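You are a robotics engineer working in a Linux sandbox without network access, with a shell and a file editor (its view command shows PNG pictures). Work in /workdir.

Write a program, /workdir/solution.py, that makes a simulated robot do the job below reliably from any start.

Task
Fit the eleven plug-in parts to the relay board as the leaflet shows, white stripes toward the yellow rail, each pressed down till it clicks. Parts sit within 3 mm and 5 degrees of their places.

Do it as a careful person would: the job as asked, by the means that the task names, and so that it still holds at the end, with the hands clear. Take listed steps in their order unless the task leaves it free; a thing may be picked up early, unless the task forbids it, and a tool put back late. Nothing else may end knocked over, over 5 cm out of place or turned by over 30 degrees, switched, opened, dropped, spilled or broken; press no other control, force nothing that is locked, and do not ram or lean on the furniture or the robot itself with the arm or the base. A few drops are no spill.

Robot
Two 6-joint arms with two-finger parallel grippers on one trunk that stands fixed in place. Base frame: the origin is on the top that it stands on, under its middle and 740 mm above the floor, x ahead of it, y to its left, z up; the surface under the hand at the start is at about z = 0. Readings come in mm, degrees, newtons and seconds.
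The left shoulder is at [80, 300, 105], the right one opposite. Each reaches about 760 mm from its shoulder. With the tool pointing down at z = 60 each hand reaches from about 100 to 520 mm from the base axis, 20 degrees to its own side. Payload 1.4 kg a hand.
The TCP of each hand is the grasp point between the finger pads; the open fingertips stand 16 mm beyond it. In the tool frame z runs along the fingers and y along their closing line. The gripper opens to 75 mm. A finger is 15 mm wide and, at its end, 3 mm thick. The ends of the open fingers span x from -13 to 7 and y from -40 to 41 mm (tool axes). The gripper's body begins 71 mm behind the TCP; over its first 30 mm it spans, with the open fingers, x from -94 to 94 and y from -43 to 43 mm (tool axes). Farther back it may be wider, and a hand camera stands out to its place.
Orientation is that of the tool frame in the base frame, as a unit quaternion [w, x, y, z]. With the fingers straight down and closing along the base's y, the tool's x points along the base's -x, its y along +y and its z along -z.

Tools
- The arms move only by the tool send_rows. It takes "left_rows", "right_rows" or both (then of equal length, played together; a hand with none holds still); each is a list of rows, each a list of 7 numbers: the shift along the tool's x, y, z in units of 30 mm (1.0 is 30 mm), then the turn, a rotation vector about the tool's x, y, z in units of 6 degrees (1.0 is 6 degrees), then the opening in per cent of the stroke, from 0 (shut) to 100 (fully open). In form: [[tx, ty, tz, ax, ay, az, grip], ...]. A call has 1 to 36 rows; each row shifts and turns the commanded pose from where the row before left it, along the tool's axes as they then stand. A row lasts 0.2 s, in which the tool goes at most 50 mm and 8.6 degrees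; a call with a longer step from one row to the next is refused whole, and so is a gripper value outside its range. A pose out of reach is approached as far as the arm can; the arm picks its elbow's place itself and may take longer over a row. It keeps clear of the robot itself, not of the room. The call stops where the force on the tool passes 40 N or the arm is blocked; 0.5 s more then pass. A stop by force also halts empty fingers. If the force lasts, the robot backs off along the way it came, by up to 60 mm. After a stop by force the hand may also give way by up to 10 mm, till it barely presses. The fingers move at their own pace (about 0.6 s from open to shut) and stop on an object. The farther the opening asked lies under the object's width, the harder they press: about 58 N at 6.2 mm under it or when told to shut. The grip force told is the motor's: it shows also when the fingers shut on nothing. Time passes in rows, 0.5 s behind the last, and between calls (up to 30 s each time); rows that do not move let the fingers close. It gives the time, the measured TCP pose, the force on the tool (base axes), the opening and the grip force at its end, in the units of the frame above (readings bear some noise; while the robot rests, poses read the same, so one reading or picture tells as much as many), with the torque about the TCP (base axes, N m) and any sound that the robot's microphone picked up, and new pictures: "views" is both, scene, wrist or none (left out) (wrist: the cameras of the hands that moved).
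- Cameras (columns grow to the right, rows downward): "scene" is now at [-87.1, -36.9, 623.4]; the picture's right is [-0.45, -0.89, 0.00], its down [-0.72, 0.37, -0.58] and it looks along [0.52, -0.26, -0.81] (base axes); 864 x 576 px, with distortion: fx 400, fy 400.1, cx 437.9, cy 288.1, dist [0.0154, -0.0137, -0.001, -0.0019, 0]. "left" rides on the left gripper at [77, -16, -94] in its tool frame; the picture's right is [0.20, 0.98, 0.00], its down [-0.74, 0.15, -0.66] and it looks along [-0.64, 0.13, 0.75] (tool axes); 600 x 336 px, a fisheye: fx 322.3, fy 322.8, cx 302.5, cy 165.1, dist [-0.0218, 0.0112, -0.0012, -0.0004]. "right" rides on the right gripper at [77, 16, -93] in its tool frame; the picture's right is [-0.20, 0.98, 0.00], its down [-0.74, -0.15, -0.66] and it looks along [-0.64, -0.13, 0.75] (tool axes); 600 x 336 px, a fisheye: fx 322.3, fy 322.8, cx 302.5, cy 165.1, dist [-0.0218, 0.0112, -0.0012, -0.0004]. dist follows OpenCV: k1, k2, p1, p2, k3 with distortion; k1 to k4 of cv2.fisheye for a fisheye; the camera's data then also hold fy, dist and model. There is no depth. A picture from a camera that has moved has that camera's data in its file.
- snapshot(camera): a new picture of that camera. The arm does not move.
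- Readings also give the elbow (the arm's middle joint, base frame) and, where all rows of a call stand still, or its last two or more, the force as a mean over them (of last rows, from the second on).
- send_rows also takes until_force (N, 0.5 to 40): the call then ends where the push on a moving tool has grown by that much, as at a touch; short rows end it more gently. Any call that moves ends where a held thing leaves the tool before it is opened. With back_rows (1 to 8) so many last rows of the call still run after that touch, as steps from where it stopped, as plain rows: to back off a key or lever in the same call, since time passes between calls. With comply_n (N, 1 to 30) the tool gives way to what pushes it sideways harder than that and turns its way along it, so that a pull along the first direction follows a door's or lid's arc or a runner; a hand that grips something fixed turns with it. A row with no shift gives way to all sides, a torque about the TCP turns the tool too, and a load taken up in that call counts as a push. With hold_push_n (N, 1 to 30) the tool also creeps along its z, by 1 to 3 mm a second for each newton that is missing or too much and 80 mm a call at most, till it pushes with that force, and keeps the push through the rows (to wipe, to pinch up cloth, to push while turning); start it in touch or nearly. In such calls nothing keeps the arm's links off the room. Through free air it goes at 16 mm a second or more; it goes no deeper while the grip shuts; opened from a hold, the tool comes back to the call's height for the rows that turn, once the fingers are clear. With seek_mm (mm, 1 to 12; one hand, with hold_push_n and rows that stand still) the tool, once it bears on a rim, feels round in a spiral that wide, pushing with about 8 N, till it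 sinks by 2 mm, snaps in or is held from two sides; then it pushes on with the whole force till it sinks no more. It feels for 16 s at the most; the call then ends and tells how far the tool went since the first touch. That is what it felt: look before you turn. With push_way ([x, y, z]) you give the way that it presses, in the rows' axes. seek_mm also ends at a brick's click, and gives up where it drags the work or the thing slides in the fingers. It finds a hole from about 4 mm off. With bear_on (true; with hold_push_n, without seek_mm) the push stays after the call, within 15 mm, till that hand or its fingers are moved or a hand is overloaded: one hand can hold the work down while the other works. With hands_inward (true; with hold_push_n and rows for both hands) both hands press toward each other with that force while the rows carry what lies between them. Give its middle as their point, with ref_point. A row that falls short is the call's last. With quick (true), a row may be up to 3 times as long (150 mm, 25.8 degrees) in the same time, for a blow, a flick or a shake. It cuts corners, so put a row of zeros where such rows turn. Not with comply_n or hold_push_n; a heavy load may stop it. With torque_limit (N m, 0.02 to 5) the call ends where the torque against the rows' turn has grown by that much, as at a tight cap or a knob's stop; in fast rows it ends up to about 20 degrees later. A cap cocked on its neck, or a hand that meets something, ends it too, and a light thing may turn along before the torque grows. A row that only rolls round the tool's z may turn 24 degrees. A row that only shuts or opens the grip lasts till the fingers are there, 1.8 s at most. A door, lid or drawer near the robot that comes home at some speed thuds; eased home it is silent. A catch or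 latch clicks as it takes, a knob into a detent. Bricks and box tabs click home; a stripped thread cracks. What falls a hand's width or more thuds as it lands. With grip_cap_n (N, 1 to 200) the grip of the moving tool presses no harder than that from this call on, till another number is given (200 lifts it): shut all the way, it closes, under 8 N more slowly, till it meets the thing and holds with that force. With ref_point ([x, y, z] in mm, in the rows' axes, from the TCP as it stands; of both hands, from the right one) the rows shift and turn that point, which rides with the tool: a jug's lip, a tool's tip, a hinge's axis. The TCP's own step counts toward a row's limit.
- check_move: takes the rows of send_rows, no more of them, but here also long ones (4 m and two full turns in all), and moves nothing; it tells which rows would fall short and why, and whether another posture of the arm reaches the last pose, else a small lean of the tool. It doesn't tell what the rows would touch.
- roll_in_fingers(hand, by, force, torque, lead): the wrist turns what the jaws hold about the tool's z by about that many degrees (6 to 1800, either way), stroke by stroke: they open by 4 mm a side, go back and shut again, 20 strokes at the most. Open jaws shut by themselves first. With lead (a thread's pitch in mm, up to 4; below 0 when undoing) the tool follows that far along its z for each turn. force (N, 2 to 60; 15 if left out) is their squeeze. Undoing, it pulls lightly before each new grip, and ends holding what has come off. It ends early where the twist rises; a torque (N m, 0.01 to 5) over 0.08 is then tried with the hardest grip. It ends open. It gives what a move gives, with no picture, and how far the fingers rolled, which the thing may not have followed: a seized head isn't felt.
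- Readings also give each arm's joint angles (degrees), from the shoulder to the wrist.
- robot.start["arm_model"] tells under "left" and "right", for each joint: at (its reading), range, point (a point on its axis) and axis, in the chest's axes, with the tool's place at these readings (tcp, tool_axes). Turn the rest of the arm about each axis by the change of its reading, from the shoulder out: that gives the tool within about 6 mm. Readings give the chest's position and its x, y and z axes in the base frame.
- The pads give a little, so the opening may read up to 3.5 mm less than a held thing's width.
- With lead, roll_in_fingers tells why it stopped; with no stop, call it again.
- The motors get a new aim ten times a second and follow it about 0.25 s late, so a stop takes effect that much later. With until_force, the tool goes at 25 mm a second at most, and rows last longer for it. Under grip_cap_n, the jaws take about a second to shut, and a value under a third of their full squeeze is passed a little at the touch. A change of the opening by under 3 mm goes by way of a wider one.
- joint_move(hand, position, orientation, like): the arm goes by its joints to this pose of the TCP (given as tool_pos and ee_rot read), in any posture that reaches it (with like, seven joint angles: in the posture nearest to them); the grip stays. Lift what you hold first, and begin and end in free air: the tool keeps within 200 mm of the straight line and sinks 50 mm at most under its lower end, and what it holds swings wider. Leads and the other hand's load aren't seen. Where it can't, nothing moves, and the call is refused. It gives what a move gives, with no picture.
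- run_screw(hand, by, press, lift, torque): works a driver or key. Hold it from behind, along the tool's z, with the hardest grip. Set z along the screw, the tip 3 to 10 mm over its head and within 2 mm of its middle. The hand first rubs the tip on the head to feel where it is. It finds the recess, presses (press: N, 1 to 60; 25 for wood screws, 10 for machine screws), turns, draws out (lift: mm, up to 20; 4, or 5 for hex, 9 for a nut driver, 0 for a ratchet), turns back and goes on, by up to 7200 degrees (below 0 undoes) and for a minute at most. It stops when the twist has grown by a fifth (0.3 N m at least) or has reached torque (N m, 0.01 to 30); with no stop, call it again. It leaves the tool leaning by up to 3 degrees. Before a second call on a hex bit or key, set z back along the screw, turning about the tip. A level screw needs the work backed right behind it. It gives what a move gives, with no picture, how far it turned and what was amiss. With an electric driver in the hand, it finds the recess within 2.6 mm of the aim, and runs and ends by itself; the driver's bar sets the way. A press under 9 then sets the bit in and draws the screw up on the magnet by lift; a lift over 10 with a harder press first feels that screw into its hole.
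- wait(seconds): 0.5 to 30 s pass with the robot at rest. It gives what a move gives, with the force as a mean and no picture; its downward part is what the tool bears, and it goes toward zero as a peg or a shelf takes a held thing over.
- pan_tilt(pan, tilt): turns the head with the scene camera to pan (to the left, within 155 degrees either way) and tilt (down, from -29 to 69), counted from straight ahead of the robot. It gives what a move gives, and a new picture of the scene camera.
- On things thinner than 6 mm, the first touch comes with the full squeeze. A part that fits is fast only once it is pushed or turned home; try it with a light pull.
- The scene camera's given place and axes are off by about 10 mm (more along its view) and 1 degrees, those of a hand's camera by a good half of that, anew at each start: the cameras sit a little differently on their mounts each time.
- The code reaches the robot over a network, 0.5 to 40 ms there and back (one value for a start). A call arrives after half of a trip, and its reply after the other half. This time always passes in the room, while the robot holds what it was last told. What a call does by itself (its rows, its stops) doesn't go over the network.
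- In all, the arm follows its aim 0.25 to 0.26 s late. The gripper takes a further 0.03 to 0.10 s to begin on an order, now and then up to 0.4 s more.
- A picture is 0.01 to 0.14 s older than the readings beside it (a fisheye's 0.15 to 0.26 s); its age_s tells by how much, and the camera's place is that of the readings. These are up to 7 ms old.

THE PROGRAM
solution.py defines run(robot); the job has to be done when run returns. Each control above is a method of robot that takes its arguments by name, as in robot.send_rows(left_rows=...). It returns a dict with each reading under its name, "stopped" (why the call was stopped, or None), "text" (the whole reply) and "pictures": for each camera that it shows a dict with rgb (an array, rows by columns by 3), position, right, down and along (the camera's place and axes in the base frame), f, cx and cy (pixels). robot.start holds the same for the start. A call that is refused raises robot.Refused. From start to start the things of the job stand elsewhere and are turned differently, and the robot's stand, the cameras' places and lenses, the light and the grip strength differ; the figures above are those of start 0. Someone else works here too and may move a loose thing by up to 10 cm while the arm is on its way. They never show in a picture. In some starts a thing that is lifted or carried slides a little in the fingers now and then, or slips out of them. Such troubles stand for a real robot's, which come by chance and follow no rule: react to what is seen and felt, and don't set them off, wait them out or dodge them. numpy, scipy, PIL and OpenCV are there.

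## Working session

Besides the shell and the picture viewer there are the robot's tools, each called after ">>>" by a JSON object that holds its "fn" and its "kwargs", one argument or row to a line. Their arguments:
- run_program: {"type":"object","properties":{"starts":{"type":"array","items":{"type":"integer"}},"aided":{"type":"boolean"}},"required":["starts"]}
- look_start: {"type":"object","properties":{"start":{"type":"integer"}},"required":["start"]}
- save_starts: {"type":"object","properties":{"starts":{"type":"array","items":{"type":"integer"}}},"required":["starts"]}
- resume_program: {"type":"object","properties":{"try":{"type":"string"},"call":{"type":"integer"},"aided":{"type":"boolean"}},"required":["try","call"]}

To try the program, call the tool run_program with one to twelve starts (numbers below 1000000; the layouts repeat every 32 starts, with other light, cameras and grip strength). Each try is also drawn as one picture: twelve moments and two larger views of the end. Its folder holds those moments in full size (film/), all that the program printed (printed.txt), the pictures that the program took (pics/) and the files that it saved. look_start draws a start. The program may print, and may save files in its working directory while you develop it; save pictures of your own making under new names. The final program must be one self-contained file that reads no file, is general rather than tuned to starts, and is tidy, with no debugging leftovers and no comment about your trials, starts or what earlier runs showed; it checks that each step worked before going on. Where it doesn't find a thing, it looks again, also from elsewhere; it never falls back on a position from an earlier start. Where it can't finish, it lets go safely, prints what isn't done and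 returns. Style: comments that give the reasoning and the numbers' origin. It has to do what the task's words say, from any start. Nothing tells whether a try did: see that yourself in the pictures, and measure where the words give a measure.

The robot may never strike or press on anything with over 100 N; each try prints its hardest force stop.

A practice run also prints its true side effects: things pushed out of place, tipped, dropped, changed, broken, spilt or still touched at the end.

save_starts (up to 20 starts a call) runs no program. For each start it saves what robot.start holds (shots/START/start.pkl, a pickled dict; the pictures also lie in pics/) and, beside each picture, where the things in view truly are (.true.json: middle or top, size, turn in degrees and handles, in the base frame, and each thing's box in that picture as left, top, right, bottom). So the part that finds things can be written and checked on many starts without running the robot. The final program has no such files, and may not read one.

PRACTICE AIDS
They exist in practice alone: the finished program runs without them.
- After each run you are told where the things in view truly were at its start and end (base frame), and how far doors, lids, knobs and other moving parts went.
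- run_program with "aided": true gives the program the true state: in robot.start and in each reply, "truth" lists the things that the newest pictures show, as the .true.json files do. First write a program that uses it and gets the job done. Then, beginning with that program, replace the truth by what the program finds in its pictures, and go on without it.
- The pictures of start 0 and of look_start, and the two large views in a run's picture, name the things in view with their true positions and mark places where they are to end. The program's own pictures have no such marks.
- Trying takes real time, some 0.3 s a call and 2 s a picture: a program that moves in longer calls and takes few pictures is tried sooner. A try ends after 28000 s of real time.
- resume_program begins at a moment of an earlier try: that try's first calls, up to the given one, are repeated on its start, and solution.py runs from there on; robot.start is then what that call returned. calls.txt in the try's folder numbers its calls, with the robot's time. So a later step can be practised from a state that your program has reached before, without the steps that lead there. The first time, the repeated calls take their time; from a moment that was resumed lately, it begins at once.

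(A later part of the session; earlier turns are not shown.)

```bash
cd /workdir; cat src/30_picture.py src/52_locate.py
```

```text
# --------------------------------------------------------------------------- pictures

# Brightness, red against green and yellow against blue, weighted to like noise.
OPPONENT = np.array([[1 / 3, 1 / 3, 1 / 3], [0.9, -0.9, 0], [0.375, 0.375, -0.75]], np.float32)


def log_chroma(rgb):
    logs = np.log(np.asarray(rgb, np.float32) + 4)
    return np.stack([logs[..., 0] - logs[..., 1], logs[..., 2] - logs[..., 1]], -1)


class Picture:
    """A picture with its lens and its camera's pose; `fingers` are the bodies that hide it."""

    def __init__(self, data, arm=None):
        self.raw = data["rgb"]
        self.size = np.array(self.raw.shape[1::-1])
        self.fisheye = data["model"] == "fisheye"
        self.focal = np.array([data["f"], data["fy"]])
        self.centre = np.array([data["cx"], data["cy"]])
        self.distortion = np.array(data["dist"], float)
        axes = np.array([data["right"], data["down"], data["along"]]).T
        self.pose = self.told = pose(Rotation.from_matrix(axes).as_matrix(), data["position"])
        self.camera, self.fingers = "scene", []
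        if arm:
            self.camera, self.read, self.causes = arm.hand, arm.read, arm.causes(arm.read)
            self.finger_shape = finger_shape(round(arm.width, 1))

    @property
    def eye(self):
        return self.pose[:3, 3]

    def project(self, points):
        local = (np.asarray(points, float) - self.eye) @ self.pose[:3, :3]
        k = self.distortion
        if self.fisheye:
            radius = np.hypot(local[..., 0], local[..., 1]) + 1e-9
            angle = np.arctan2(radius, local[..., 2])
            a2 = angle * angle
            bent = angle * (1 + a2 * (k[0] + a2 * (k[1] + a2 * (k[2] + a2 * k[3]))))
            return local[..., :2] * (bent / radius)[..., None] * self.focal + self.centre
        x, y = np.moveaxis(local[..., :2] / np.maximum(local[..., 2:], 1e-3), -1, 0)
        r2 = np.minimum(x * x + y * y, 3)
        gain = 1 + r2 * (k[0] + r2 * (k[1] + r2 * k[4]))
        flat = np.stack([x * gain + 2 * k[2] * x * y + k[3] * (r2 + 2 * x * x),
                         y * gain + 2 * k[3] * x * y + k[2] * (r2 + 2 * y * y)], -1)
        return flat * self.focal + self.centre

    def rays(self, pixels):
        pixels = np.asarray(pixels, float)
        matrix = np.array([[self.focal[0], 0, self.centre[0]],
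                           [0, self.focal[1], self.centre[1]], [0, 0, 1]])
        undistort = cv2.fisheye.undistortPoints if self.fisheye else cv2.undistortPoints
        flat = undistort(np.ascontiguousarray(pixels.reshape(-1, 1, 2)), matrix, self.distortion)
        local = unit(np.c_[flat[:, 0], np.ones(len(flat))])
        return (local @ self.pose[:3, :3].T).reshape(*pixels.shape[:-1], 3)

    def on_level(self, pixels, z):
        rays = self.rays(pixels)
        return self.eye + rays * ((z - self.eye[2]) / np.minimum(rays[..., 2:], -1e-3))

    def shows(self, pixels, margin=0):
        return ((pixels >= margin) & (pixels <= self.size - 1 - margin)).all(-1)

    @staticmethod
    def sample(image, pixels, method=cv2.INTER_LINEAR):
        """Values of an image at an (n, m, 2) array of pixels."""
        return cv2.remap(image, pixels.astype(np.float32), None, method,
                         borderMode=cv2.BORDER_REPLICATE)

    def bench_tint(self, points):
        """The commonest chroma at these points, most of which are on bare bench."""
        pixels = self.project(points[:, None])
        colours = self.sample(self.raw, pixels)[self.shows(pixels)]
        chroma = log_chroma(colours[colours.mean(1) > 65])
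        # Colour casts move the bench by up to 0.2; the pink blocks and the board lie farther.
        chroma = chroma[np.abs(chroma - log_chroma(BENCH_COLOUR)).max(1) < 0.25]
        if len(chroma) < 30:
            return None
        tint = np.median(chroma, 0)
        for radius in (0.1, 0.05, 0.03):
            distance = np.linalg.norm(chroma - tint, axis=1)
            tint = np.median(chroma[distance <= max(radius, distance.min())], 0)
        return tint

    def balance(self, tint):
        """Scale the colours so that the bench gets BENCH_COLOUR. A camera keeps its tint, but
        sets its exposure anew for each picture."""
        few = self.raw[::4, ::4].reshape(-1, 3)
        bench = few[(np.linalg.norm(log_chroma(few) - tint, axis=1) < 0.05) & (few[:, 1] > 50)]
        level = np.percentile(bench[:, 1], 60) if len(bench) > 150 else 150.0
        seen = (level + 4) * np.exp([tint[0], 0, tint[1]]) - 4
        self.rgb = self.raw * (BENCH_COLOUR / seen).astype(np.float32)
        self.features = cv2.GaussianBlur(self.rgb @ OPPONENT.T, (0, 0), 0.6)


# ------------------------------------------------------------- fitting shapes to edges

def glare_on(picture, bodies, material):
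    """The colour of the first body's top, if a lamp that is mirrored in it has washed it out."""
    shape, frame = bodies[0]
    points = apply(frame, 0.4 * shape.middle + 0.6 * shape.edge_points[::4])
    _, body, met, normal = cast(bodies, picture.eye, unit(points - picture.eye))
    points = points[(body == 0) & (met == MATERIAL[material]) & (normal[:, 2] > 0.8)]
    if len(points) < 6:
        return None
    seen = np.median(picture.sample(picture.rgb, picture.project(points[None]))[0], 0)
    washed = seen.min() / seen.max() > min(MATERIALS[material]) / max(MATERIALS[material]) + 0.15
    return seen if washed and likeness(seen, "bench") < 0.5 else None


class Edges:
    """The edges of a body that a picture should show, with the step in colour across each."""

    def __init__(self, picture, shape, frame, others=(), outline_only=False, glossy=None):
        self.picture = picture
        bodies = [(shape, frame), *others, *picture.fingers]
        eye, pixel = picture.eye, 1 / picture.focal[0]
        points, ways = apply(frame, shape.edge_points), shape.edge_ways @ frame[:3, :3].T
        depth, rays = np.linalg.norm(points - eye, axis=1), unit(points - eye)
        across = np.cross(rays, ways)
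        keep = np.flatnonzero(picture.shows(picture.project(points), 4)
                              & (np.linalg.norm(across, axis=1) > 0.25)
                              & (rays @ picture.pose[:3, 2] > 0.3))
        keep = keep[cast(bodies, eye, rays[keep])[0] > depth[keep] - 0.5]
        across = unit(across)

        def beside(offsets):
            fan = np.vstack([rays[keep] + across[keep] * (pixel * d) for d in offsets])
            return [a.reshape(len(offsets), len(keep), *a.shape[1:]) for a in cast(bodies, eye, fan)]

        # A true edge has different surfaces on its two sides, the nearer one being the body's.
        reach, body, material, normal = beside((-0.1, 0.1))
        own = np.where(reach[0] < reach[1], body[0], body[1]) == 0
        differs = material[0] != material[1]
        if not outline_only:
            differs |= ((normal[0] * normal[1]).sum(1) < 0.8) | (np.abs(reach[0] - reach[1]) > 3)
        keep = keep[own & differs & (np.abs(reach.min(0) - depth[keep]) < 0.5)]
        # It can be measured if both sides stay even for 2.5 pixels and no finger is near.
        _, body, material, normal = beside((-2.5, -1, 1, 2.5, -4, 4))
        colour = shaded(material, normal)
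        glare = glare_on(picture, bodies, glossy) if glossy else None
        if glare is not None:
            colour[(body == 0) & (material == MATERIAL[glossy]) & (normal[..., 2] > 0.8)] = glare
        colour = colour @ OPPONENT.T
        step = (colour[2] + colour[3] - colour[1] - colour[0]) / 2
        size = np.linalg.norm(step, axis=1)
        uneven = (np.linalg.norm(colour[0] - colour[1], axis=1)
                  + np.linalg.norm(colour[2] - colour[3], axis=1))
        good = (uneven < 0.5 * size + 1) & (size > 6) & ~(body > len(others)).any(0)
        self.index, self.step = keep[good], step[good]
        self.crease = (material[1] == material[2])[good]
        self.local = shape.edge_points[self.index]
        points = points[self.index]
        pixels = picture.project(points)
        along = unit(picture.project(points + 0.2 * ways[self.index]) - pixels)
        self.normals = np.c_[-along[:, 1], along[:, 0]]
        outward = picture.project(points + 0.2 * across[self.index]) - pixels
        self.normals *= np.sign((outward * self.normals).sum(1))[:, None]

    def match(self, frame, reach):
        """Find each edge within `reach` pixels of where the pose puts it, and weigh the find."""
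        pixels = self.picture.project(apply(frame, self.local))
        self.found, self.weight = pixels, np.zeros(len(pixels))
        if not len(pixels):
            return
        offsets = np.arange(-reach - 1.5, reach + 1.51, 0.5)
        line = pixels[:, None] + offsets[:, None] * self.normals[:, None]
        along = (self.normals[:, ::-1] * [1, -1])[:, None]
        profile = sum(Picture.sample(self.picture.features, line + d * along, cv2.INTER_CUBIC)
                      for d in (-1.2, 0, 1.2)) / 3
        slope, offsets = profile[:, 4:] - profile[:, :-4], offsets[2:-2]
        size = np.linalg.norm(self.step, axis=1)
        rise = np.einsum("ijk,ik->ij", slope, unit(self.step))
        # Which of two faces of one material is the brighter depends on the lamps.
        rise = np.where(self.crease[:, None], np.maximum(rise, -0.5 * rise), rise)
        score = rise * np.clip(rise / (np.linalg.norm(slope, axis=2) + 1e-6), 0, 1) ** 2
        inner = score[:, 1:-1]
        peaks = np.where((inner >= score[:, :-2]) & (inner > score[:, 2:]), inner, 0)
        merit = np.minimum(peaks / (0.45 * size[:, None]), 1) + 1e-4 * peaks
        best = (merit * np.exp(-0.7 * (offsets[1:-1] / reach) ** 2)).argmax(1)
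        rows = np.arange(len(best))
        before, top, after = (rise[rows, best + k] for k in range(3))
        vertex = np.clip(0.5 * (before - after) / np.minimum(before - 2 * top + after, -1e-6), -1, 1)
        self.found = pixels + (offsets[best + 1] + 0.5 * vertex)[:, None] * self.normals
        strength = peaks[rows, best]
        self.weight = np.clip((strength - 2) / 14, 0, 1) * np.clip(strength / (0.25 * size), 0, 1)

    def misses(self, frame):
        """How far the edges found lie from those of the pose, in pixels."""
        return ((self.found - self.picture.project(apply(frame, self.local))) * self.normals).sum(1)

    def slopes(self, frame, pivot):
        """Pixels that each edge moves for each part of a twist about the pivot."""
        points = apply(frame, self.local)
        moved = self.picture.project(points + 0.01 * np.eye(3)[:, None])
        gradient = ((moved - self.picture.project(points)) * self.normals).sum(2).T / 0.01
        return np.c_[gradient, np.cross(points - pivot, gradient)]


class Fit:
    """The pose of a shape that agrees best with the edges in the pictures and with a prior."""

    # Neighbouring edge points share their errors, so each counts as if good to one pixel only.
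    PIXEL_ERROR = 1.0

    def __init__(self, pictures, shape, start, prior, reaches, others=(), pivot=None,
                 expected=None, **options):
        expected = start if expected is None else expected
        self.pivot = apply(expected, shape.middle) if pivot is None else pivot
        self.pose, made_at = start, None
        for reach in reaches:
            moved = np.inf if made_at is None else np.abs(
                apply(self.pose, shape.corners) - apply(made_at, shape.corners)).max()
            if moved > 1.5:
                made_at = self.pose
                self.edges = [Edges(p, shape, self.pose, others, **options) for p in pictures]
            for edges in self.edges:
                edges.match(self.pose, reach)
            weight = np.concatenate([edges.weight for edges in self.edges])
            miss = np.concatenate([edges.misses(self.pose) for edges in self.edges])
            slopes = np.vstack([edges.slopes(self.pose, self.pivot) for edges in self.edges])
            pull = prior @ twist_between(self.pose, expected, self.pivot)
            twist = np.zeros(6)
            for scale in (0.6, 0.4, 0.25, 0.2, 0.2):
                trust = weight / (1 + ((miss - slopes @ twist) / (scale * reach + 0.5)) ** 2) ** 2
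                weighted = slopes.T * (trust / self.PIXEL_ERROR ** 2)
                self.information = weighted @ slopes
                twist = np.linalg.solve(self.information + prior, weighted @ miss + pull)
            self.pose = twisted(self.pose, twist, self.pivot)
        self.pull = weighted @ (miss - slopes @ twist)
        close = weight * np.exp(-0.5 * ((miss - slopes @ twist) / 0.8) ** 2)
        due = np.concatenate([np.where(edges.crease, 0.3, 1) for edges in self.edges])
        self.matched = (close * due).sum()
        self.share = self.matched / max(due.sum(), 1)


# ------------------------------------------------------------------- a part's full pose

class Crop:
    """The piece of a picture round a point, as a camera aimed at that point would show it. It
    scores poses of a part by how well each pixel that the part would cover suits its material."""

    HALF, PITCH = 80, 0.6      # pixels, and mm a pixel at the point's distance

    def __init__(self, picture, point, colour, bodies=()):
        self.picture, self.eye = picture, picture.eye
        self.distance = np.linalg.norm(point - self.eye)
        self.axes, self.focal = axes_along(unit(point - self.eye)), self.distance / self.PITCH
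        steps = np.arange(-self.HALF, self.HALF + 1.0)
        self.rays = unit(np.stack(np.meshgrid(steps, steps, self.focal), -1)[:, :, 0]) @ self.axes.T
        pixels = picture.project(self.eye + self.rays)
        rgb = picture.sample(picture.rgb, pixels)
        # Nothing can be told where a known body is in front, or behind in the part's own colour.
        few = self.rays[::2, ::2]
        bodies = [*picture.fingers, *bodies]
        depth, body, material, _ = (a.reshape(*few.shape[:2], -1) for a in cast(bodies, self.eye, few.reshape(-1, 3)))
        alike = np.isin(material, [MATERIAL[name] for name in LOOKS_LIKE.get(colour, (colour,))])
        hidden = (depth < self.distance - 15) | ((body >= 0) & (body < len(picture.fingers)) & (depth < self.distance + 15))

        def widened(mask, by=5):
            return cv2.dilate(cv2.resize(mask.astype(np.float32), rgb.shape[:2]), np.ones((by, by)))

        on_block = widened(material == MATERIAL["pink"], 25)
        own, bench, pink = loose_likeness(rgb, colour, on_block), likeness(rgb, "bench"), likeness(rgb, "pink")
        white = likeness(rgb, "white") * (1 - own)
        # White that is wider than any stripe (5 mm) is a lamp mirrored in the part, unless paper or
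        # steel is behind it, or it may be the processor's heat sink.
        glare = cv2.morphologyEx(white, cv2.MORPH_OPEN, np.ones((13, 13))) * (colour != "purple")
        glare *= 1 - widened(np.isin(material, [MATERIAL["paper"], MATERIAL["steel"]]), 9)
        alike, shown = widened(alike), picture.shows(pixels, 1)
        doubtful = np.maximum(widened(hidden) * (1 - own * (1 - alike)), 0)
        self.own = own * (1 - alike) * shown
        ground = np.maximum(bench, 0.7 * pink * on_block) * (1 - own)
        other = np.clip(1 - own - ground - white, 0, 1)
        maps = np.zeros((len(MATERIAL), *own.shape), np.float32)
        maps[MATERIAL[colour]] = self.own + 0.15 * own * alike - ground - 0.9 * white + 1.5 * glare - 0.4 * other
        maps[MATERIAL["white"]] = 2.5 * white - 1.9 * glare - 1.5 * own - ground - 0.2 * other
        maps[MATERIAL["metal"]] = 0.8 * (white + other) - 0.5 * own - 0.6 * ground
        maps[MATERIAL["pins"]] = 0.5 * (white + other) + 0.4 * own - 0.2 * ground
        maps[MATERIAL["hole"]] = 2.5 * ramp(-rgb[..., 1], -60, -40) * (1 - 0.6 * own) - 0.3 * own - ground - white
        maps *= shown * (1 - doubtful)
        maps[:, [0, -1]] = maps[:, :, [0, -1]] = -0.5
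        self.maps, self.white = maps, (white - glare) * (1 - doubtful) * shown
        self.telling = shown * (1 - doubtful) * (1 - 0.85 * alike)

    def seeds(self):
        """Rays to the thickest patches of the part's colour, the most central first."""
        thick = cv2.GaussianBlur(self.own, (0, 0), 8 / self.PITCH)
        rows, columns = np.nonzero((thick == cv2.dilate(thick, np.ones((21, 21)))) & (thick > 0.12))
        order = np.argsort(np.hypot(rows - self.HALF, columns - self.HALF))
        return self.rays[rows[order], columns[order]]

    def scores(self, kind, rotations, middles, count):
        """Scores of many poses, from `count` points of the nearest aspect; mm2 that suit."""
        points, materials, areas = kind.aspects
        offsets = middles - self.eye
        aspect = (np.einsum("nji,nj->ni", rotations, offsets) @ SIGHT_LINES.T).argmax(1)
        to_camera = (np.swapaxes(rotations, 1, 2) @ self.axes).astype(np.float32)
        local = points[aspect, :count] @ to_camera + (offsets @ self.axes).astype(np.float32)[:, None]
        pixels = (local[..., :2] * (self.focal / local[..., 2:]) + (self.HALF + 0.5)).astype(np.int32)
        np.clip(pixels, 0, 2 * self.HALF, out=pixels)
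        values = self.maps[materials[aspect, :count], pixels[..., 1], pixels[..., 0]]
        return values.mean(1) * areas[aspect] * self.distance ** 2 / (offsets ** 2).sum(1)

    def likeliest(self, kind, frame, shifts, axis, angles, pivot):
        """The best of the poses that a frame takes by these shifts and turns about an axis."""
        turned = np.array([twisted(frame, np.r_[0, 0, 0, np.radians(angle) * axis], pivot) for angle in angles])
        rotations = np.repeat(turned[:, :3, :3], len(shifts), 0)
        middles = ((turned @ [*kind.shape.middle, 1])[:, None, :3] + shifts).reshape(-1, 3)
        best = self.scores(kind, rotations, middles, 400).argmax()
        return pose(rotations[best], middles[best] - rotations[best] @ kind.shape.middle)

    def score(self, kind, frame):
        """The exact score of one pose, the best that it could be, and the stripe's area seen."""
        _, body, material, _ = cast([(kind.shape, frame)], self.eye, self.rays.reshape(-1, 3))
        covered = np.flatnonzero(body == 0)
        values = self.maps.reshape(len(MATERIAL), -1)[material[covered], covered]
        on_stripe = covered[material[covered] == MATERIAL["white"]]
        sums = values.sum(), self.telling.ravel()[covered].sum(), self.white.ravel()[on_stripe].sum()
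        return np.array(sums) * self.PITCH ** 2


# What else in the models has a part's colour.
LOOKS_LIKE = {"black": ("black", "finger", "hole"), "green": ("green", "pcb", "header"),
              "yellow": ("yellow", "rail")}


def first_guesses(kind, crop, ray, ground):
    """All attitudes in steps of 15 degrees, each resting where the ray meets the part's middle.
    The ray may miss that by 6 mm, so the flat ones, which are likeliest, are also tried beside it."""
    spins = np.array([about_z(angle) for angle in range(0, 360, 15)])
    aimed = np.array([axes_along(line).T for line in SIGHT_LINES[::2]])
    askew = (axes_along(ray) @ spins[:, None] @ aimed).reshape(-1, 3, 3)
    flat = (spins[:, None] @ kind.lying).reshape(-1, 3, 3)
    beside = unit(crop.distance * ray + grid_in((-6, -6, 0), (6, 6, 0), 3) @ axes_along(ray).T)
    rotations = np.vstack([askew, np.repeat(flat, len(beside), 0)])
    rays = np.vstack([np.tile(ray, (len(askew), 1)), np.tile(beside, (len(flat), 1))])
    heights = -(rotations[:, 2] @ (kind.shape.hull - kind.shape.middle).T).min(1)
    level = ground(crop.eye + ray * (12 - crop.eye[2]) / min(ray[2], -0.1))
    reach = (heights + level - crop.eye[2]) / np.minimum(rays[:, 2], -0.1)
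    return rotations, crop.eye + rays * reach[:, None]


def twins(crop, rotations, middles):
    """A box looks much the same in its 24 attitudes: these of each pose, and shifted a little."""
    attitudes = (rotations[:, None] @ BOX_TURNS).reshape(-1, 3, 3)
    shifts = grid_in((-6, -6, 0), (6, 6, 0), 3) @ crop.axes.T
    return np.repeat(attitudes, len(shifts), 0), (np.repeat(middles, 24, 0)[:, None] + shifts).reshape(-1, 3)


def climb(rate, rotations, middles, stages, rng):
    """Keep the best poses and let each try random small changes. A stage is (poses kept, tries
    of each, points scored, spread in mm, spread in degrees)."""
    for keep, tries, count, shift, angle in stages:
        best = np.argsort(-rate(rotations, middles, count))
        if keep < 100:
            best = distinct(rotations, middles, best, keep)
        rotations, middles = rotations[best[:keep]], middles[best[:keep]]
        for _ in range(3):
            changes = rng.normal(size=(len(middles), tries, 6)) * rng.uniform(0.2, 1.3, (len(middles), tries, 1))
            changes[:, 0] = 0
            changes[:, 1::3, 3:] = 0
            changes[:, 2::3, 3:5] = 0
            turns = Rotation.from_rotvec(np.radians(angle) * changes[..., 3:].reshape(-1, 3)).as_matrix()
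            tried = (turns @ np.repeat(rotations, tries, 0), (middles[:, None] + shift * changes[..., :3]).reshape(-1, 3))
            best = rate(*tried, count).reshape(-1, tries).argmax(1) + tries * np.arange(len(middles))
            rotations, middles = tried[0][best], tried[1][best]
    rates = rate(rotations, middles, 400)
    best = distinct(rotations, middles, np.argsort(-rates), len(rates))
    return rotations[best], middles[best], rates[best]


def distinct(rotations, middles, order, most):
    """The first poses in this order that differ from all before them by 20 degrees or 6 mm."""
    kept = []
    while len(order) and len(kept) < most:
        kept.append(order[0])
        cosines = ((rotations[order] * rotations[kept[-1]]).sum((1, 2)) - 1) / 2
        order = order[(cosines < 0.94) | (np.linalg.norm(middles[order] - middles[kept[-1]], axis=1) > 6)]
    return np.array(kept)


def laid_flat(kind, frame, ground):
    """The nearest pose in which the part lies flat, if the given one is close to it."""
    up = frame[2, :3]
    lying = max(kind.lying, key=lambda rotation: rotation[2] @ up)
    axes = turn_between(frame[:3, :3] @ lying[2], UP) @ frame[:3, :3]
    middle = apply(frame, kind.shape.middle)
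    flat = pose(axes, middle - axes @ kind.shape.middle)
    corners = apply(flat, kind.shape.hull)
    feet = corners[corners[:, 2] < corners[:, 2].min() + 1]
    drop = ground(feet).min() - corners[:, 2].min()
    return shifted(flat, drop * UP) if lying[2] @ up > np.cos(np.radians(12)) and abs(drop) < 8 else None


class Guess:
    """A pose of a part that has been fitted to the edges in some crops, and its merit."""

    def __init__(self, kind, frame, resting, crops, bodies, prior=None):
        self.kind, self.resting, self.start = kind, resting, frame
        if prior is None:
            prior = stiffness([4, 4, 1], [0.7, 0.7, 8]) if resting else stiffness(4, 6)
        self.fit = Fit([crop.picture for crop in crops], kind.shape, frame, prior, (5, 4, 3, 2, 2), bodies,
                       glossy=kind.colour)
        self.pose, self.middle = self.fit.pose, apply(self.fit.pose, kind.shape.middle)
        area, most, self.stripe = sum(crop.score(kind, self.pose) for crop in crops)
        self.filled, self.telling = min(area / max(most, 100), 1), most / len(crops)
        self.merit = (area + most * 0.3 * self.fit.share) / len(crops) * (1.02 if resting else 1)


def locate(kinds, pictures, point, bodies, ground):
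    """Guesses, best first, at the part that the pictures show near a point. `ground` gives the
    height of what it may rest on; `bodies` are the known things around it."""
    crops = [Crop(picture, point, kinds[0].colour, bodies) for picture in pictures]
    lead = max(crops, key=lambda crop: crop.own.sum())
    rng, found = np.random.default_rng(0), []
    for kind in kinds:
        def rate(rotations, middles, count, kind=kind):
            corners = (kind.shape.hull - kind.shape.middle) @ np.swapaxes(rotations, 1, 2) + middles[:, None]
            hovering = np.abs((corners[..., 2] - ground(corners)).min(1))
            suits = sum(crop.scores(kind, rotations, middles, count) for crop in crops) / len(crops)
            return suits - 6 * np.clip(hovering - 1.5, 0, 15)

        for ray in lead.seeds()[:1]:
            fine = [(14, 18, 400, 1.0, 3), (10, 18, 400, 0.5, 2)]
            first = climb(rate, *first_guesses(kind, lead, ray, ground),
                          [(500, 5, 64, 2.5, 5), (60, 10, 160, 1.5, 5), fine[0]], rng)
            starts = map(np.concatenate, zip(first, twins(lead, first[0][:2], first[1][:2])))
            found += [(merit, kind, pose(rotation, middle - rotation @ kind.shape.middle))
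                      for rotation, middle, merit in zip(*climb(rate, *starts, [(40, 10, 160, 1.5, 4), *fine], rng))]
    found.sort(key=lambda entry: -entry[0])
    guesses = []
    for merit, kind, frame in found[:6]:
        if merit > max(0.85 * found[0][0], 30):
            flat = laid_flat(kind, frame, ground)
            guesses.append(Guess(kind, frame, False, crops, bodies))
            if flat is not None:
                guesses.append(Guess(kind, flat, True, crops, bodies))
    return sorted(guesses, key=lambda guess: -guess.merit)
```

```bash
cd /workdir; cat dev/rec.py; cat dev/dv.py; cat dev/res.sh; cat dev/lg.sh; cat dev/bench_recheck.py; cat tmp/e4.py
```

```text
# ---- dev harness
import pickle, time, traceback, builtins, os, io
np.set_printoptions(precision=1,suppress=True,linewidth=200)
def log(*a):
    with open('log.txt','a') as f: builtins.print(*a,file=f)
K57=np.array([1,1,1,57.3,57.3,57.3])
class Rec:
    def __init__(s,robot): s.r=robot;s.start=robot.start;s.Refused=robot.Refused;s.n=0;s.truth=robot.start.get('truth');s.clock=0;s.npic=0;s.verbose=False
    def __getattr__(s,n):
        f=getattr(s.r,n)
        def g(**k):
            r=f(**k);s.n+=1;s.clock=r.get('clock',s.clock)
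            with open('calls.pkl','ab') as fh:pickle.dump((s.n,n,k,{q:v for q,v in r.items() if q not in('pictures','truth')}),fh)
            if r.get('truth'):s.truth=r['truth']
            odd={q:v for q,v in r.items() if not q.startswith(('left','right','taken','stopped in','the right tool','the left tool','stops so','chest','head','clock','text','pictures','truth')) and v is not None}
            if odd and odd!={'heard':'snap'} and 'as much as was asked' not in str(odd):log('   !',s.n,{q:str(v)[15:95] if q=='stopped' else v for q,v in odd.items()})
            return r
        return g
_develop=Cell.develop
def develop(self,data,arm=None):
    p=_develop(self,data,arm);R=self.robot;R.npic+=1;p.no=R.npic;os.makedirs('p',exist_ok=True)
    d=dict(raw=p.raw,camera=p.camera,told=p.told,pose=p.pose,size=p.size,fisheye=p.fisheye,focal=p.focal,centre=p.centre,distortion=p.distortion,width=arm.width if arm else 0,
        tint=self.tints.get(p.camera),truth=R.truth,call=R.n,board=self.board and self.board.pose,by=[f.name for f in traceback.extract_stack()[-5:-1]],
        things=[(t.kind if isinstance(t.kind,str) else t.kind.name,t.pose) for t in (*self.kitting,*self.parts,*self.fitted.values(),*[self.leaflet]*bool(self.leaflet))],**{k:getattr(p,k) for k in('read','causes','tool') if hasattr(p,k)})
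    pickle.dump(d,open(f'p/{p.no}.pkl','wb'));return p
Cell.develop=develop
def note(p,*a):
    with open('notes.pkl','ab') as f:pickle.dump((p.no,p.pose,getattr(p,'tool',None),*a),f)
class Pk(pickle.Pickler):
    def persistent_id(s,o):
        if isinstance(o,Rec):return ('robot',)
        if isinstance(o,type) and globals().get(o.__name__) is o:return('g',o.__name__)
        if isinstance(o,Kind):return('kind',o.name)
        if isinstance(o,Shape):
            for n in('BOARD','LEAFLET','KITTING_BLOCK'):
                if globals()[n] is o:return('g',n)
            for k in KINDS.values():
                if k.shape is o:return('shape',k.name)
def checkpoint(cell,**extra):
    R=cell.robot;Pk(open(f'state{R.n}.pkl','wb')).dump((cell,extra))
def restore(robot,path):
    class U(pickle.Unpickler):
        def persistent_load(s,i):return robot if i[0]=='robot' else globals()[i[1]] if i[0]=='g' else KINDS[i[1]] if i[0]=='kind' else KINDS[i[1]].shape
        def find_class(s,m,n):return ValueError if n=='Refused' else globals()[n] if n in globals() and not m.startswith(('numpy','collections','builtins')) else super().find_class(m,n)
    return U(open('/workdir/runs/'+path,'rb')).load()
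def wrap(cls,name,after):
    old=getattr(cls,name)
    def new(self,*a,**k):
        try:r=old(self,*a,**k)
        except Setback as e:log(' X',self.robot.n,self.robot.npic,name,e,*GS[-1:]);raise
        after(self,r,*a,**k);return r
    setattr(cls,name,new)
def near_truth(self,kind,p):
    ts=[t for t in self.robot.truth or [] if kind.name.split()[-1] in t['name'] and np.linalg.norm(p-t['centre'])<30]
    return min(ts,key=lambda t:np.linalg.norm(p-t['centre'])) if ts else None
FAM=[(335,-300,-90),(335,-200,-90),(449.1,-187.4,-45),(378.3,-187.4,-45),(378.3,-116.7,-45),(378.3,-258.1,-45)]
def gauge(self):
    f=min(FAM,key=lambda f:np.linalg.norm(self.board.pose[:2,3]-f[:2]));return self.board.pose@inverse(pose(about_z(f[2]),(*f[:2],0)))
def told(self,kind,T):
    T=inverse(gauge(self))@T;m=apply(T,kind.shape.middle);t=near_truth(self,kind,m)
    return f"{kind.name} {m} yaw {heading_of(T[:,0]):.0f} tilt {np.degrees(np.arccos(np.clip(T[2,2],-1,1))):.0f}"+(f" | true {t['name'][:9]} {t['centre']} {t['yaw']} {t['tilt']}" if t else '')
wrap(Cell,'calibrate',lambda s,r,a,n:log('calibrated',a.hand,r,'pic',s.robot.npic,np.round(s.survey.strains[-r:]),s.survey.stands[a.hand]*K57,a.errors[0]))
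wrap(Inventory,'inspect',lambda s,r,sp,*a:log('inspect',s.robot.npic,sp.colour,sp.middle,'->',r and told(s,r.kind,r.pose)))
wrap(Hands,'recheck',lambda s,r,p,part:(log('  recheck',p.no,twist_between(part.pose,r,part.middle)*K57,GS[-1],told(s,part.kind,r)),note(p,'part',part.kind.name,r)))
wrap(Hands,'approach',lambda s,r,a,t:r>0 and log('  approach',s.robot.n,'short %.1f'%r,(a.tool-t)[:3,3]))
wrap(Hands,'pick',lambda s,r,a,part,g,w,rough=False:log('  picked',s.robot.n,a.hand,'rough'*rough,'width %.1f of %.1f'%(a.width,w),apply(g,(0,0,16)),g[:3,2]))
wrap(Hands,'drag',lambda s,r,a,part,t,sh:log('  dragged',s.robot.n,a.hand,sh,t[:3,2],t[:3,0],a.read))
wrap(Hands,'put_aside',lambda s,r,a,**k:log('  aside',s.robot.n,k,s.spots[-1].middle))
wrap(Hands,'set_down',lambda s,r,a,f:log('  set down',s.robot.n))
wrap(Inventory,'look_round',lambda s,r:log('look round',s.robot.npic,*['%s(%d,%d)'%(q.colour[:3],*q.middle[:2]) for q in s.spots],len(s.kitting),len(r)))
_ph=Job.push_home
def push_home(self,arm,target):
    tr=[];ob=Arm.bear
    def bear(a,T,F,*x,**k):
        r=ob(a,T,F,*x,**k);tr.append('%s%.0f:%.1f'%('o'*(len(F)>1),-F[-1][2],a.tool[2,3]-target[2,3])+('!' if 'snap' in a.reply.get('heard','') else ''));return r
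    Arm.bear=bear
    try:r=_ph(self,arm,target)
    finally:Arm.bear=ob
    log('  push',self.robot.n,arm.load.kind.name,r,*tr,'end',twist_between(target,arm.tool,(target@arm.load.in_tool)[:3,3])*K57,'F',arm.force,'z',target[:3,2]);return r
Job.push_home=push_home
_fit=Job.fit
def fit(self,name,kind):
    log('==',name,'call',self.robot.n,'pic',self.robot.npic,'t %.0f cpu %.0f'%(self.robot.clock,time.process_time()));checkpoint(self);_fit(self,name,kind)
Job.fit=fit
def print(*a):log('PRINT',*a)
_run=run
def run(robot):
    try:_run(Rec(robot))
    except Exception:log(traceback.format_exc());builtins.print('CRASH')
    log('== end cpu %.0f'%time.process_time())
_sl=Hands.sight_load
def sight_load(self,p,load):
    b=load.in_tool;r=_sl(self,p,load);log('  load',p.no,r,twist_between(b,load.in_tool,np.array([0,0,8.]))*K57,*GS[-2:]);note(p,'load',load.kind.name,p.tool@load.in_tool);return r
Hands.sight_load=sight_load
GS=[]
_Gi=Guess.__init__
def Gi(s,*a,**k):
    _Gi(s,*a,**k)
    if len(a)>5:GS.append('%.2f/%.2f/%.0f'%(s.filled,s.fit.share,s.merit))
Guess.__init__=Gi

_ss=Job.shows_seated
def shows_seated(self,part,ps):
    r=_ss(self,part,ps);log('  seated',ps and ps[-1].no,part.kind.name,r,*GS[-2:]);return r
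Job.shows_seated=shows_seated
_fh=Job.free_hands
def free_hands(self):
    import sys
    if sys.exc_info()[0] not in(None,Setback):log(traceback.format_exc())
    checkpoint(self);_fh(self)
Job.free_hands=free_hands
wrap(Hands,'show_load',lambda s,r,a:log('  shown',s.robot.n))
import os,sys,pickle,json,glob,time
os.environ['OMP_NUM_THREADS']='1';os.environ['OPENBLAS_NUM_THREADS']='1'
sys.path.insert(0,'/workdir/dev');os.chdir('/workdir')
from lib import *
import lib
from mont import mont
np.set_printoptions(precision=2,suppress=True,linewidth=200)
def shot(s): return pickle.load(open(f'/workdir/shots/{s}/start.pkl','rb'))
def truth(s):
    seen={}
    for c in ['scene','right','left']:
        for th in json.load(open(f'/workdir/shots/{s}/pics/000_{c}.true.json'))['things']: seen.setdefault((th['name'],tuple(th['centre'])),th)
    return list(seen.values())
def show(P,pts=(),sc=2,crop=None,gamma=.8):
    im=P.rgb;o=np.zeros(2)
    if crop is not None:
        c,r=crop;o=np.round(c).astype(int)-r
        im=np.pad(im,((2*r,2*r),(2*r,2*r),(0,0)))[max(0,o[1]+2*r):max(0,o[1]+4*r),max(0,o[0]+2*r):max(0,o[0]+4*r)]
        if im.shape[:2]!=(2*r,2*r): im=np.zeros((2*r,2*r,3),np.float32)
    im=cv2.resize(im[:,:,::-1],None,fx=sc,fy=sc,interpolation=cv2.INTER_CUBIC)
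    im=np.clip((np.maximum(im,0)/255.)**gamma*255,0,255).astype(np.uint8)
    for uv,col in zip(pts,[(0,0,255),(255,0,255),(0,255,255),(255,255,0)]*9):
        for u in np.reshape(uv,(-1,2))-o:
            if np.abs(u).max()<5000:cv2.circle(im,(int((u[0]+.5)*sc*16-8),int((u[1]+.5)*sc*16-8)),12,col,-1,cv2.LINE_AA,4)
    return im
def outline(P,S,T,others=()):
    e=Edges(P,S,T,others);return P.project(apply(T,e.local))
def label(im,t,y=14): 
    cv2.putText(im,str(t),(3,y),0,.45,(0,0,0),3);cv2.putText(im,str(t),(3,y),0,.45,(255,255,255),1);return im
def rec(run): return pickle.load(open(f'/workdir/runs/{run}/rec.pkl','rb'))
def pic(d,tints=None):
    P=Picture.__new__(Picture);P.__dict__.update(d);P.fingers=[];P.weighed=False
    if P.camera!='scene':P.finger_shape=finger_shape(round(P.width,1));P.fingers=[(P.finger_shape,P.tool)]
    if tints:P.balance(tints[P.camera])
    return P
class Stub:
    def __init__(s,start):s.start=start;s.truth=None
def cell_of(D):
    c=Cell(Stub(D['start']))
    for h in c.arms:c.arms[h].errors=D['errors'][h].copy()
    c.survey.mounts={k:v.copy() for k,v in D['mounts'].items()};c.tints=D['tints']
    c.board=Thing('board',BOARD,D['board'],doubt=2);c.leaflet=Thing('l',LEAFLET,D['leaflet'],doubt=5);c.wall=D['wall']
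    return c
RUNS8=[f'008_start{s}' for s in(1,2,6,18,21,31)]
def part_views(runs=RUNS8):
    out=[]
    for run in runs:
        D=rec(run)
        for i,p in enumerate(D['pics']):
            if isinstance(p['tag'],tuple):
                P=pic(p,D['tints']);P.run=run;P.i=i;P.t=p['tag'][1];P.c=np.array(P.t['centre']);out.append(P)
    return out
NAME={'plug-in buzzer':'buzzer','three-way terminal block':'3-way terminal block','four-way terminal block':'4-way terminal block','six-way terminal block':'6-way terminal block'}
def kind_of(t):return KINDS[NAME.get(t['name'],t['name'])]
def kinds_like(k):return [q for q in KINDS.values() if q.colour==k.colour]
def wire(P,k,T):
    S=k.shape;pts=apply(T,S.edge_points);d=np.linalg.norm(pts-P.eye,axis=1)
    return P.project(pts[cast([(S,T)],P.eye,unit(pts-P.eye))[0]>d-.5])
def stream(path):
    f=open(path,'rb')
    while True:
        try:yield pickle.load(f)
        except EOFError:return
def calls(run):return {c[0]:c[1:] for c in stream(f'/workdir/runs/{run}/calls.pkl')}
def notes(run):return list(stream(f'/workdir/runs/{run}/notes.pkl'))
def P_(run,no):
    d=pickle.load(open(f'/workdir/runs/{run}/p/{no}.pkl','rb'));P=pic(d);P.balance(d['tint'] if d['tint'] is not None else log_chroma(BENCH_COLOUR));return P
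def shapeof(n):return {'kitting block':KITTING_BLOCK,'leaflet':LEAFLET,'board':BOARD}.get(n) or KINDS[n].shape
def load_state(path):
    class U(pickle.Unpickler):
        def persistent_load(s,i):return None if i[0]=='robot' else getattr(lib,i[1]) if i[0]=='g' else KINDS[i[1]] if i[0]=='kind' else KINDS[i[1]].shape
        def find_class(s,m,n):return ValueError if n=='Refused' else getattr(lib,n) if hasattr(lib,n) and not m.startswith(('numpy','collections','builtins')) else super().find_class(m,n)
    return U(open('/workdir/runs/'+path.replace('_','_start',1),'rb')).load()
FAM=[(335,-300,-90),(335,-200,-90),(449.1,-187.4,-45),(378.3,-187.4,-45),(378.3,-116.7,-45),(378.3,-258.1,-45)]
def placed(k,c,yaw,way=0,level=0):
    R=about_z(yaw)@k.lying[way];return pose(R,np.r_[c[:2],level]-[*(R@k.shape.middle)[:2],(k.shape.hull@R[2]).min()])
def synth(s):
    "a cell built from the truth of a layout (nominal calibration); lying parts get a guessed side"
    c=Job(Stub(shot(s)));T=truth(s)
    ks=[t for t in T if t['name']=='kitting block'];c.kitting=[Thing('kitting block',KITTING_BLOCK,pose(about_z(t['yaw']),(*t['centre'][:2],0)),doubt=1.5) for t in ks]
    f=BOARDS[s];c.board=Thing('board',BOARD,pose(about_z(f[2]),(*f[:2],0)),doubt=1)
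    L=[t for t in T if t['name']=='leaflet']
    lf=pose(about_z(L[0]['yaw']),(*L[0]['centre'][:2],0)) if L else c.board.pose@pose(position=(0,300,0))
    c.leaflet=Thing('leaflet',LEAFLET,lf,doubt=5);c.wall=apply(inverse(c.board.pose)@lf,(0,96.5,0))[1]+30
    for t in T:
        if t['name'] in('kitting block','leaflet') or 'board' in t['name']:continue
        k=kind_of(t);way=0 if t['tilt']<20 else 5 if t['tilt']>160 else min(range(1,5),key=lambda w:abs(apply(placed(k,np.zeros(3),0,w),k.shape.middle)[2]-t['centre'][2]))
        c.parts.append(Thing(k,k.shape,placed(k,np.array(t['centre']),t['yaw'],way),True,1))
    for a in c.arms.values():a.read=PARKED[a.hand].copy();a.parked=True
    x,y=BENCH_GRID[...,0],BENCH_GRID[...,1];c.bare=c.on_bench(BENCH_GRID)&(x>60)
    return c
def board_of(s):
    p=Job(Stub(shot(s)));p.first_look();return min(FAM,key=lambda f:np.linalg.norm(p.board.pose[:2,3]-f[:2]))
if os.path.exists('/workdir/dev/boards.pkl'):BOARDS=pickle.load(open('/workdir/dev/boards.pkl','rb'))
#!/bin/bash
# usage: dev/res.sh 021_start21 239 "F2 K1"   (builds solution.py that resumes there and fits these)
cat > /workdir/dev/exp_res.py <<F
def run(robot):
    robot=Rec(robot);c,x=restore(robot,'$1/state$2.pkl');c.__dict__.pop('troubles',None);robot.n=$2
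    for a in c.arms.values():a.take(robot.start)
    try:
        for name in '$3'.split():c.fit(name,KINDS[PARTS[name]])
    except Exception:log(traceback.format_exc())
    log('end',list(c.fitted))
F
cd /workdir; python3 dev/build.py rec.py exp_res.py
#!/bin/bash
# brief log of a run: only what is out of the ordinary
for r in "$@"; do echo "#### $r"; grep -v "^  load.*True\|^  seated.*True\|^  recheck\|^  approach\|^look round\|^  set down\|^  File\|^    \|^$" /workdir/runs/$r/log.txt | awk '/^inspect/{ if ($0 ~ /None/) print; next} /^  picked/{ if ($0 ~ /rough/) print "  rough",$2,$3; else printf "%s","p"substr($3,1,1)" "; next} /^  push/{ if ($0 ~ /False/) print substr($0,1,110); next} /^== /{printf "\n%s c%s t%s ",$2,$4,$8; next} /^calib/{print substr($0,1,60);next} /^  dragged/{print substr($0,1,44);next} {print substr($0,1,170)}' | grep -v "^$"; done
# recheck on all recorded close pictures -> tmp/rc_<tag>.pkl
import sys;sys.path.insert(0,'/workdir/dev')
from dv import *
out={};runs=sorted(glob.glob('runs/027_*')+glob.glob('runs/021_*'))+sys.argv[2:]
for run in runs:
    run=run[5:];N={n[0]:n for n in notes(run) if n[3]=='part'}
    for no in range(1,len(glob.glob(f'runs/{run}/p/*'))+1):
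        d=pickle.load(open(f'runs/{run}/p/{no}.pkl','rb'))
        if d['by'][-2:][0] not in('reach_for','set_down') or d['by'][-1]!='snap':continue
        P=P_(run,no);aim=apply(P.tool,(0,0,45));L=[(n,T) for n,T in P.things if n in KINDS]
        if not L:continue
        n,T=min(L,key=lambda e:np.linalg.norm(apply(e[1],KINDS[e[0]].shape.middle)-aim));k=KINDS[n]
        if np.linalg.norm(apply(T,k.shape.middle)-aim)>60:continue
        if no in N:P.pose=N[no][1];P.tool=N[no][2];P.fingers=[(P.finger_shape,P.tool)]
        part=Thing(k,k.shape,T,True,1);bodies=[(shapeof(m),U) for m,U in P.things if U is not T]+[(BOARD,P.board)]
        crop=Crop(P,part.middle,k.colour,bodies)
        moved=crop.likeliest(k,T,grid_in((-12,-12,0),(12,12,0),2),UP,(-6,0,6),part.middle)
        g=max((Guess(k,s,True,[crop],bodies,part.prior(2.5,3,1.2,.7)) for s in(T,moved)),key=lambda g:g.filled+1.5*g.fit.share)
        out[run,no]=(n,g.filled,g.fit.share,g.pose,no in N)
pickle.dump(out,open(f'tmp/rc_{sys.argv[1]}.pkl','wb'));print(len(out))
import sys;sys.path.insert(0,'/workdir/dev')
from dv import *
A,B=(pickle.load(open(f'tmp/rc_{t}.pkl','rb')) for t in sys.argv[1:3])
for k in A:
    a,b=A[k],B[k];sa,sb=a[1]+1.5*a[2],b[1]+1.5*b[2];tw=twist_between(a[3],b[3],apply(a[3],KINDS[a[0]].shape.middle))*[1,1,1,57,57,57]
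    if abs(sa-sb)>.15 or sb<1.4 or b[2]<.35 or np.abs(tw).max()>1:print(k,a[0],'%.2f/%.2f -> %.2f/%.2f'%(a[1],a[2],b[1],b[2]),a[4],tw.round(1))
```

```bash
cd /workdir; cat tmp/d3.py; echo ------; cat tmp/d6.py; echo -----; cat tmp/e2.py; echo ----; cat tmp/e3.py; grep -l "pop" runs/*/log.txt; grep -h "pop" runs/*/log.txt | head -20
```

```text
import sys;sys.path.insert(0,'/workdir/dev')
from dv import *
k=KINDS['yellow fuse']
c=load_state('027_53/state246.pkl' if os.path.exists('runs/027_start53/state246.pkl') else sys.argv[1])[0];arm=c.arms['right']
sp=[s for s in c.spots if s.colour=='yellow'];print([s.middle for s in sp])
room=c.room(arm,alone=True,without=sp)
for way in (1,2):
    R=about_z(-99)@k.lying[way];T=pose(R,np.r_[sp[0].middle[:2],0]-[*(R@k.shape.middle)[:2],(k.shape.hull@R[2]).min()])
    p=Thing(k,k.shape,T,True,1);S=drag_shifts(room,p)
    print(way,len(S),np.linalg.norm((p.middle-arm.base)[:2]),R[:,2])
    for s in S[:12:3]:
        P,m=drag_points(p,s)
        D=drag_touches(room,p,s);print('   ',s,len(D),m.max(),len(P),(m>m.max()-5).sum(),P[m>m.max()-5][:,0].min()-p.middle[0],D and (apply(D[0],(0,0,16))-p.middle,D[0][:3,2]),[ (way_out(room,t,0) is not None) for t in D[:10]])
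------
import sys;sys.path.insert(0,'/workdir/dev')
from dv import *
for s in (21,18,29,16,10,30,27,25,19,22,15,2,3,31):
    c=synth(s);arm=c.arms['right']
    for p in c.parts:
        r=np.linalg.norm((p.middle-arm.base)[:2])
        if r>670 and p.middle[1]<0:
            t=time.time();G=rough_grasps(c.room(arm,[p],alone=True),p)
            print(s,p.kind.name,int(r),p.middle,len(G),G and ('%.1f'%G[0][0],G[0][1][:3,2],G[0][1][:3,0],G[0][2]),'%.1f'%(time.time()-t))
-----
import sys;sys.path.insert(0,'/workdir/dev')
from dv import *
c=load_state('027_15/state228.pkl')[0];k=KINDS['red fuse']
for a in c.arms.values():a.load=None
print([(s.colour,s.middle) for s in c.spots],[(p.kind.name,p.middle) for p in c.parts])
print(c.bare_places())
P=Plan(c,k,c.seats('F1',k));t=time.time();F,V,O=P.stops;print(time.time()-t,len(F),np.isfinite(V).sum(),[ (a.hand,np.isfinite(P.seating[a]).sum(),np.isfinite(O[a]).sum()) for a in O])
im=np.zeros((*c.bare.shape,3),np.uint8);im[c.bare]=200
im=cv2.resize(im,None,fx=6,fy=6,interpolation=0)
f=lambda p:(int((p[1]+1100)*.6),int((p[0]+100)*.6))
for p in c.bare_places():cv2.circle(im,f(p),6,(0,0,255),-1)
for s in c.spots+c.parts:cv2.circle(im,f(s.middle),12,(255,0,0),2)
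for t in truth(15):cv2.circle(im,f(t['centre']),4,(0,160,0),-1)
for a in c.arms.values():cv2.circle(im,f(a.base),25,(0,160,160),2)
cv2.imwrite('tmp/m.png',im[::-1,::-1])
----
import sys;sys.path.insert(0,'/workdir/dev')
from dv import *
c=load_state('027_15/state228.pkl')[0];k=KINDS['red fuse']
for a in c.arms.values():a.load=None
P=Plan(c,k,c.seats('F1',k));F,V,O=P.stops;G=P.grasps
for a in c.arms.values():
    H=P.holding(a,F);ok=np.isfinite(H).any(0)
    for i in np.flatnonzero(ok&G.seating):
        print(a.hand,i,apply(G.frames[i],(0,0,16)),G.frames[i][:3,2],G.frames[i][:3,0],np.isfinite(H[:,i]).sum(),P.seating[a][i])
        T=P.seats@G.frames[i];q=a.postures_for(T);g=P.rooms[a].gaps(q,36)
        print('    ',q,a.spare(q),own_gaps(a,q,36),g.min(1),g.argmin(1),len(g[0]))
runs/012_start0/log.txt
runs/013_start0/log.txt
runs/021_start0/log.txt
runs/026_start32/log.txt
runs/027_start32/log.txt
   ! 9 {'heard': 'pop'}
   ! 16 {'heard': 'pop'}
   ! 22 {'heard': 'pop'}
    pop at 20
   ! 53 {'heard': 'pop'}
    pop at 16
   ! 85 {'heard': 'pop'}
    pop at 20
   ! 108 {'heard': 'pop'}
    pop at 16
   ! 138 {'heard': 'pop'}
    pop at 20
   ! 161 {'heard': 'pop'}
    pop at 16
   ! 183 {'heard': 'pop'}
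    pop at 20
   ! 215 {'heard': 'pop'}
    pop at 20
    if not popped and self.shows_seated(part, pictures):
    if not popped and self.shows_seated(part, pictures):
```

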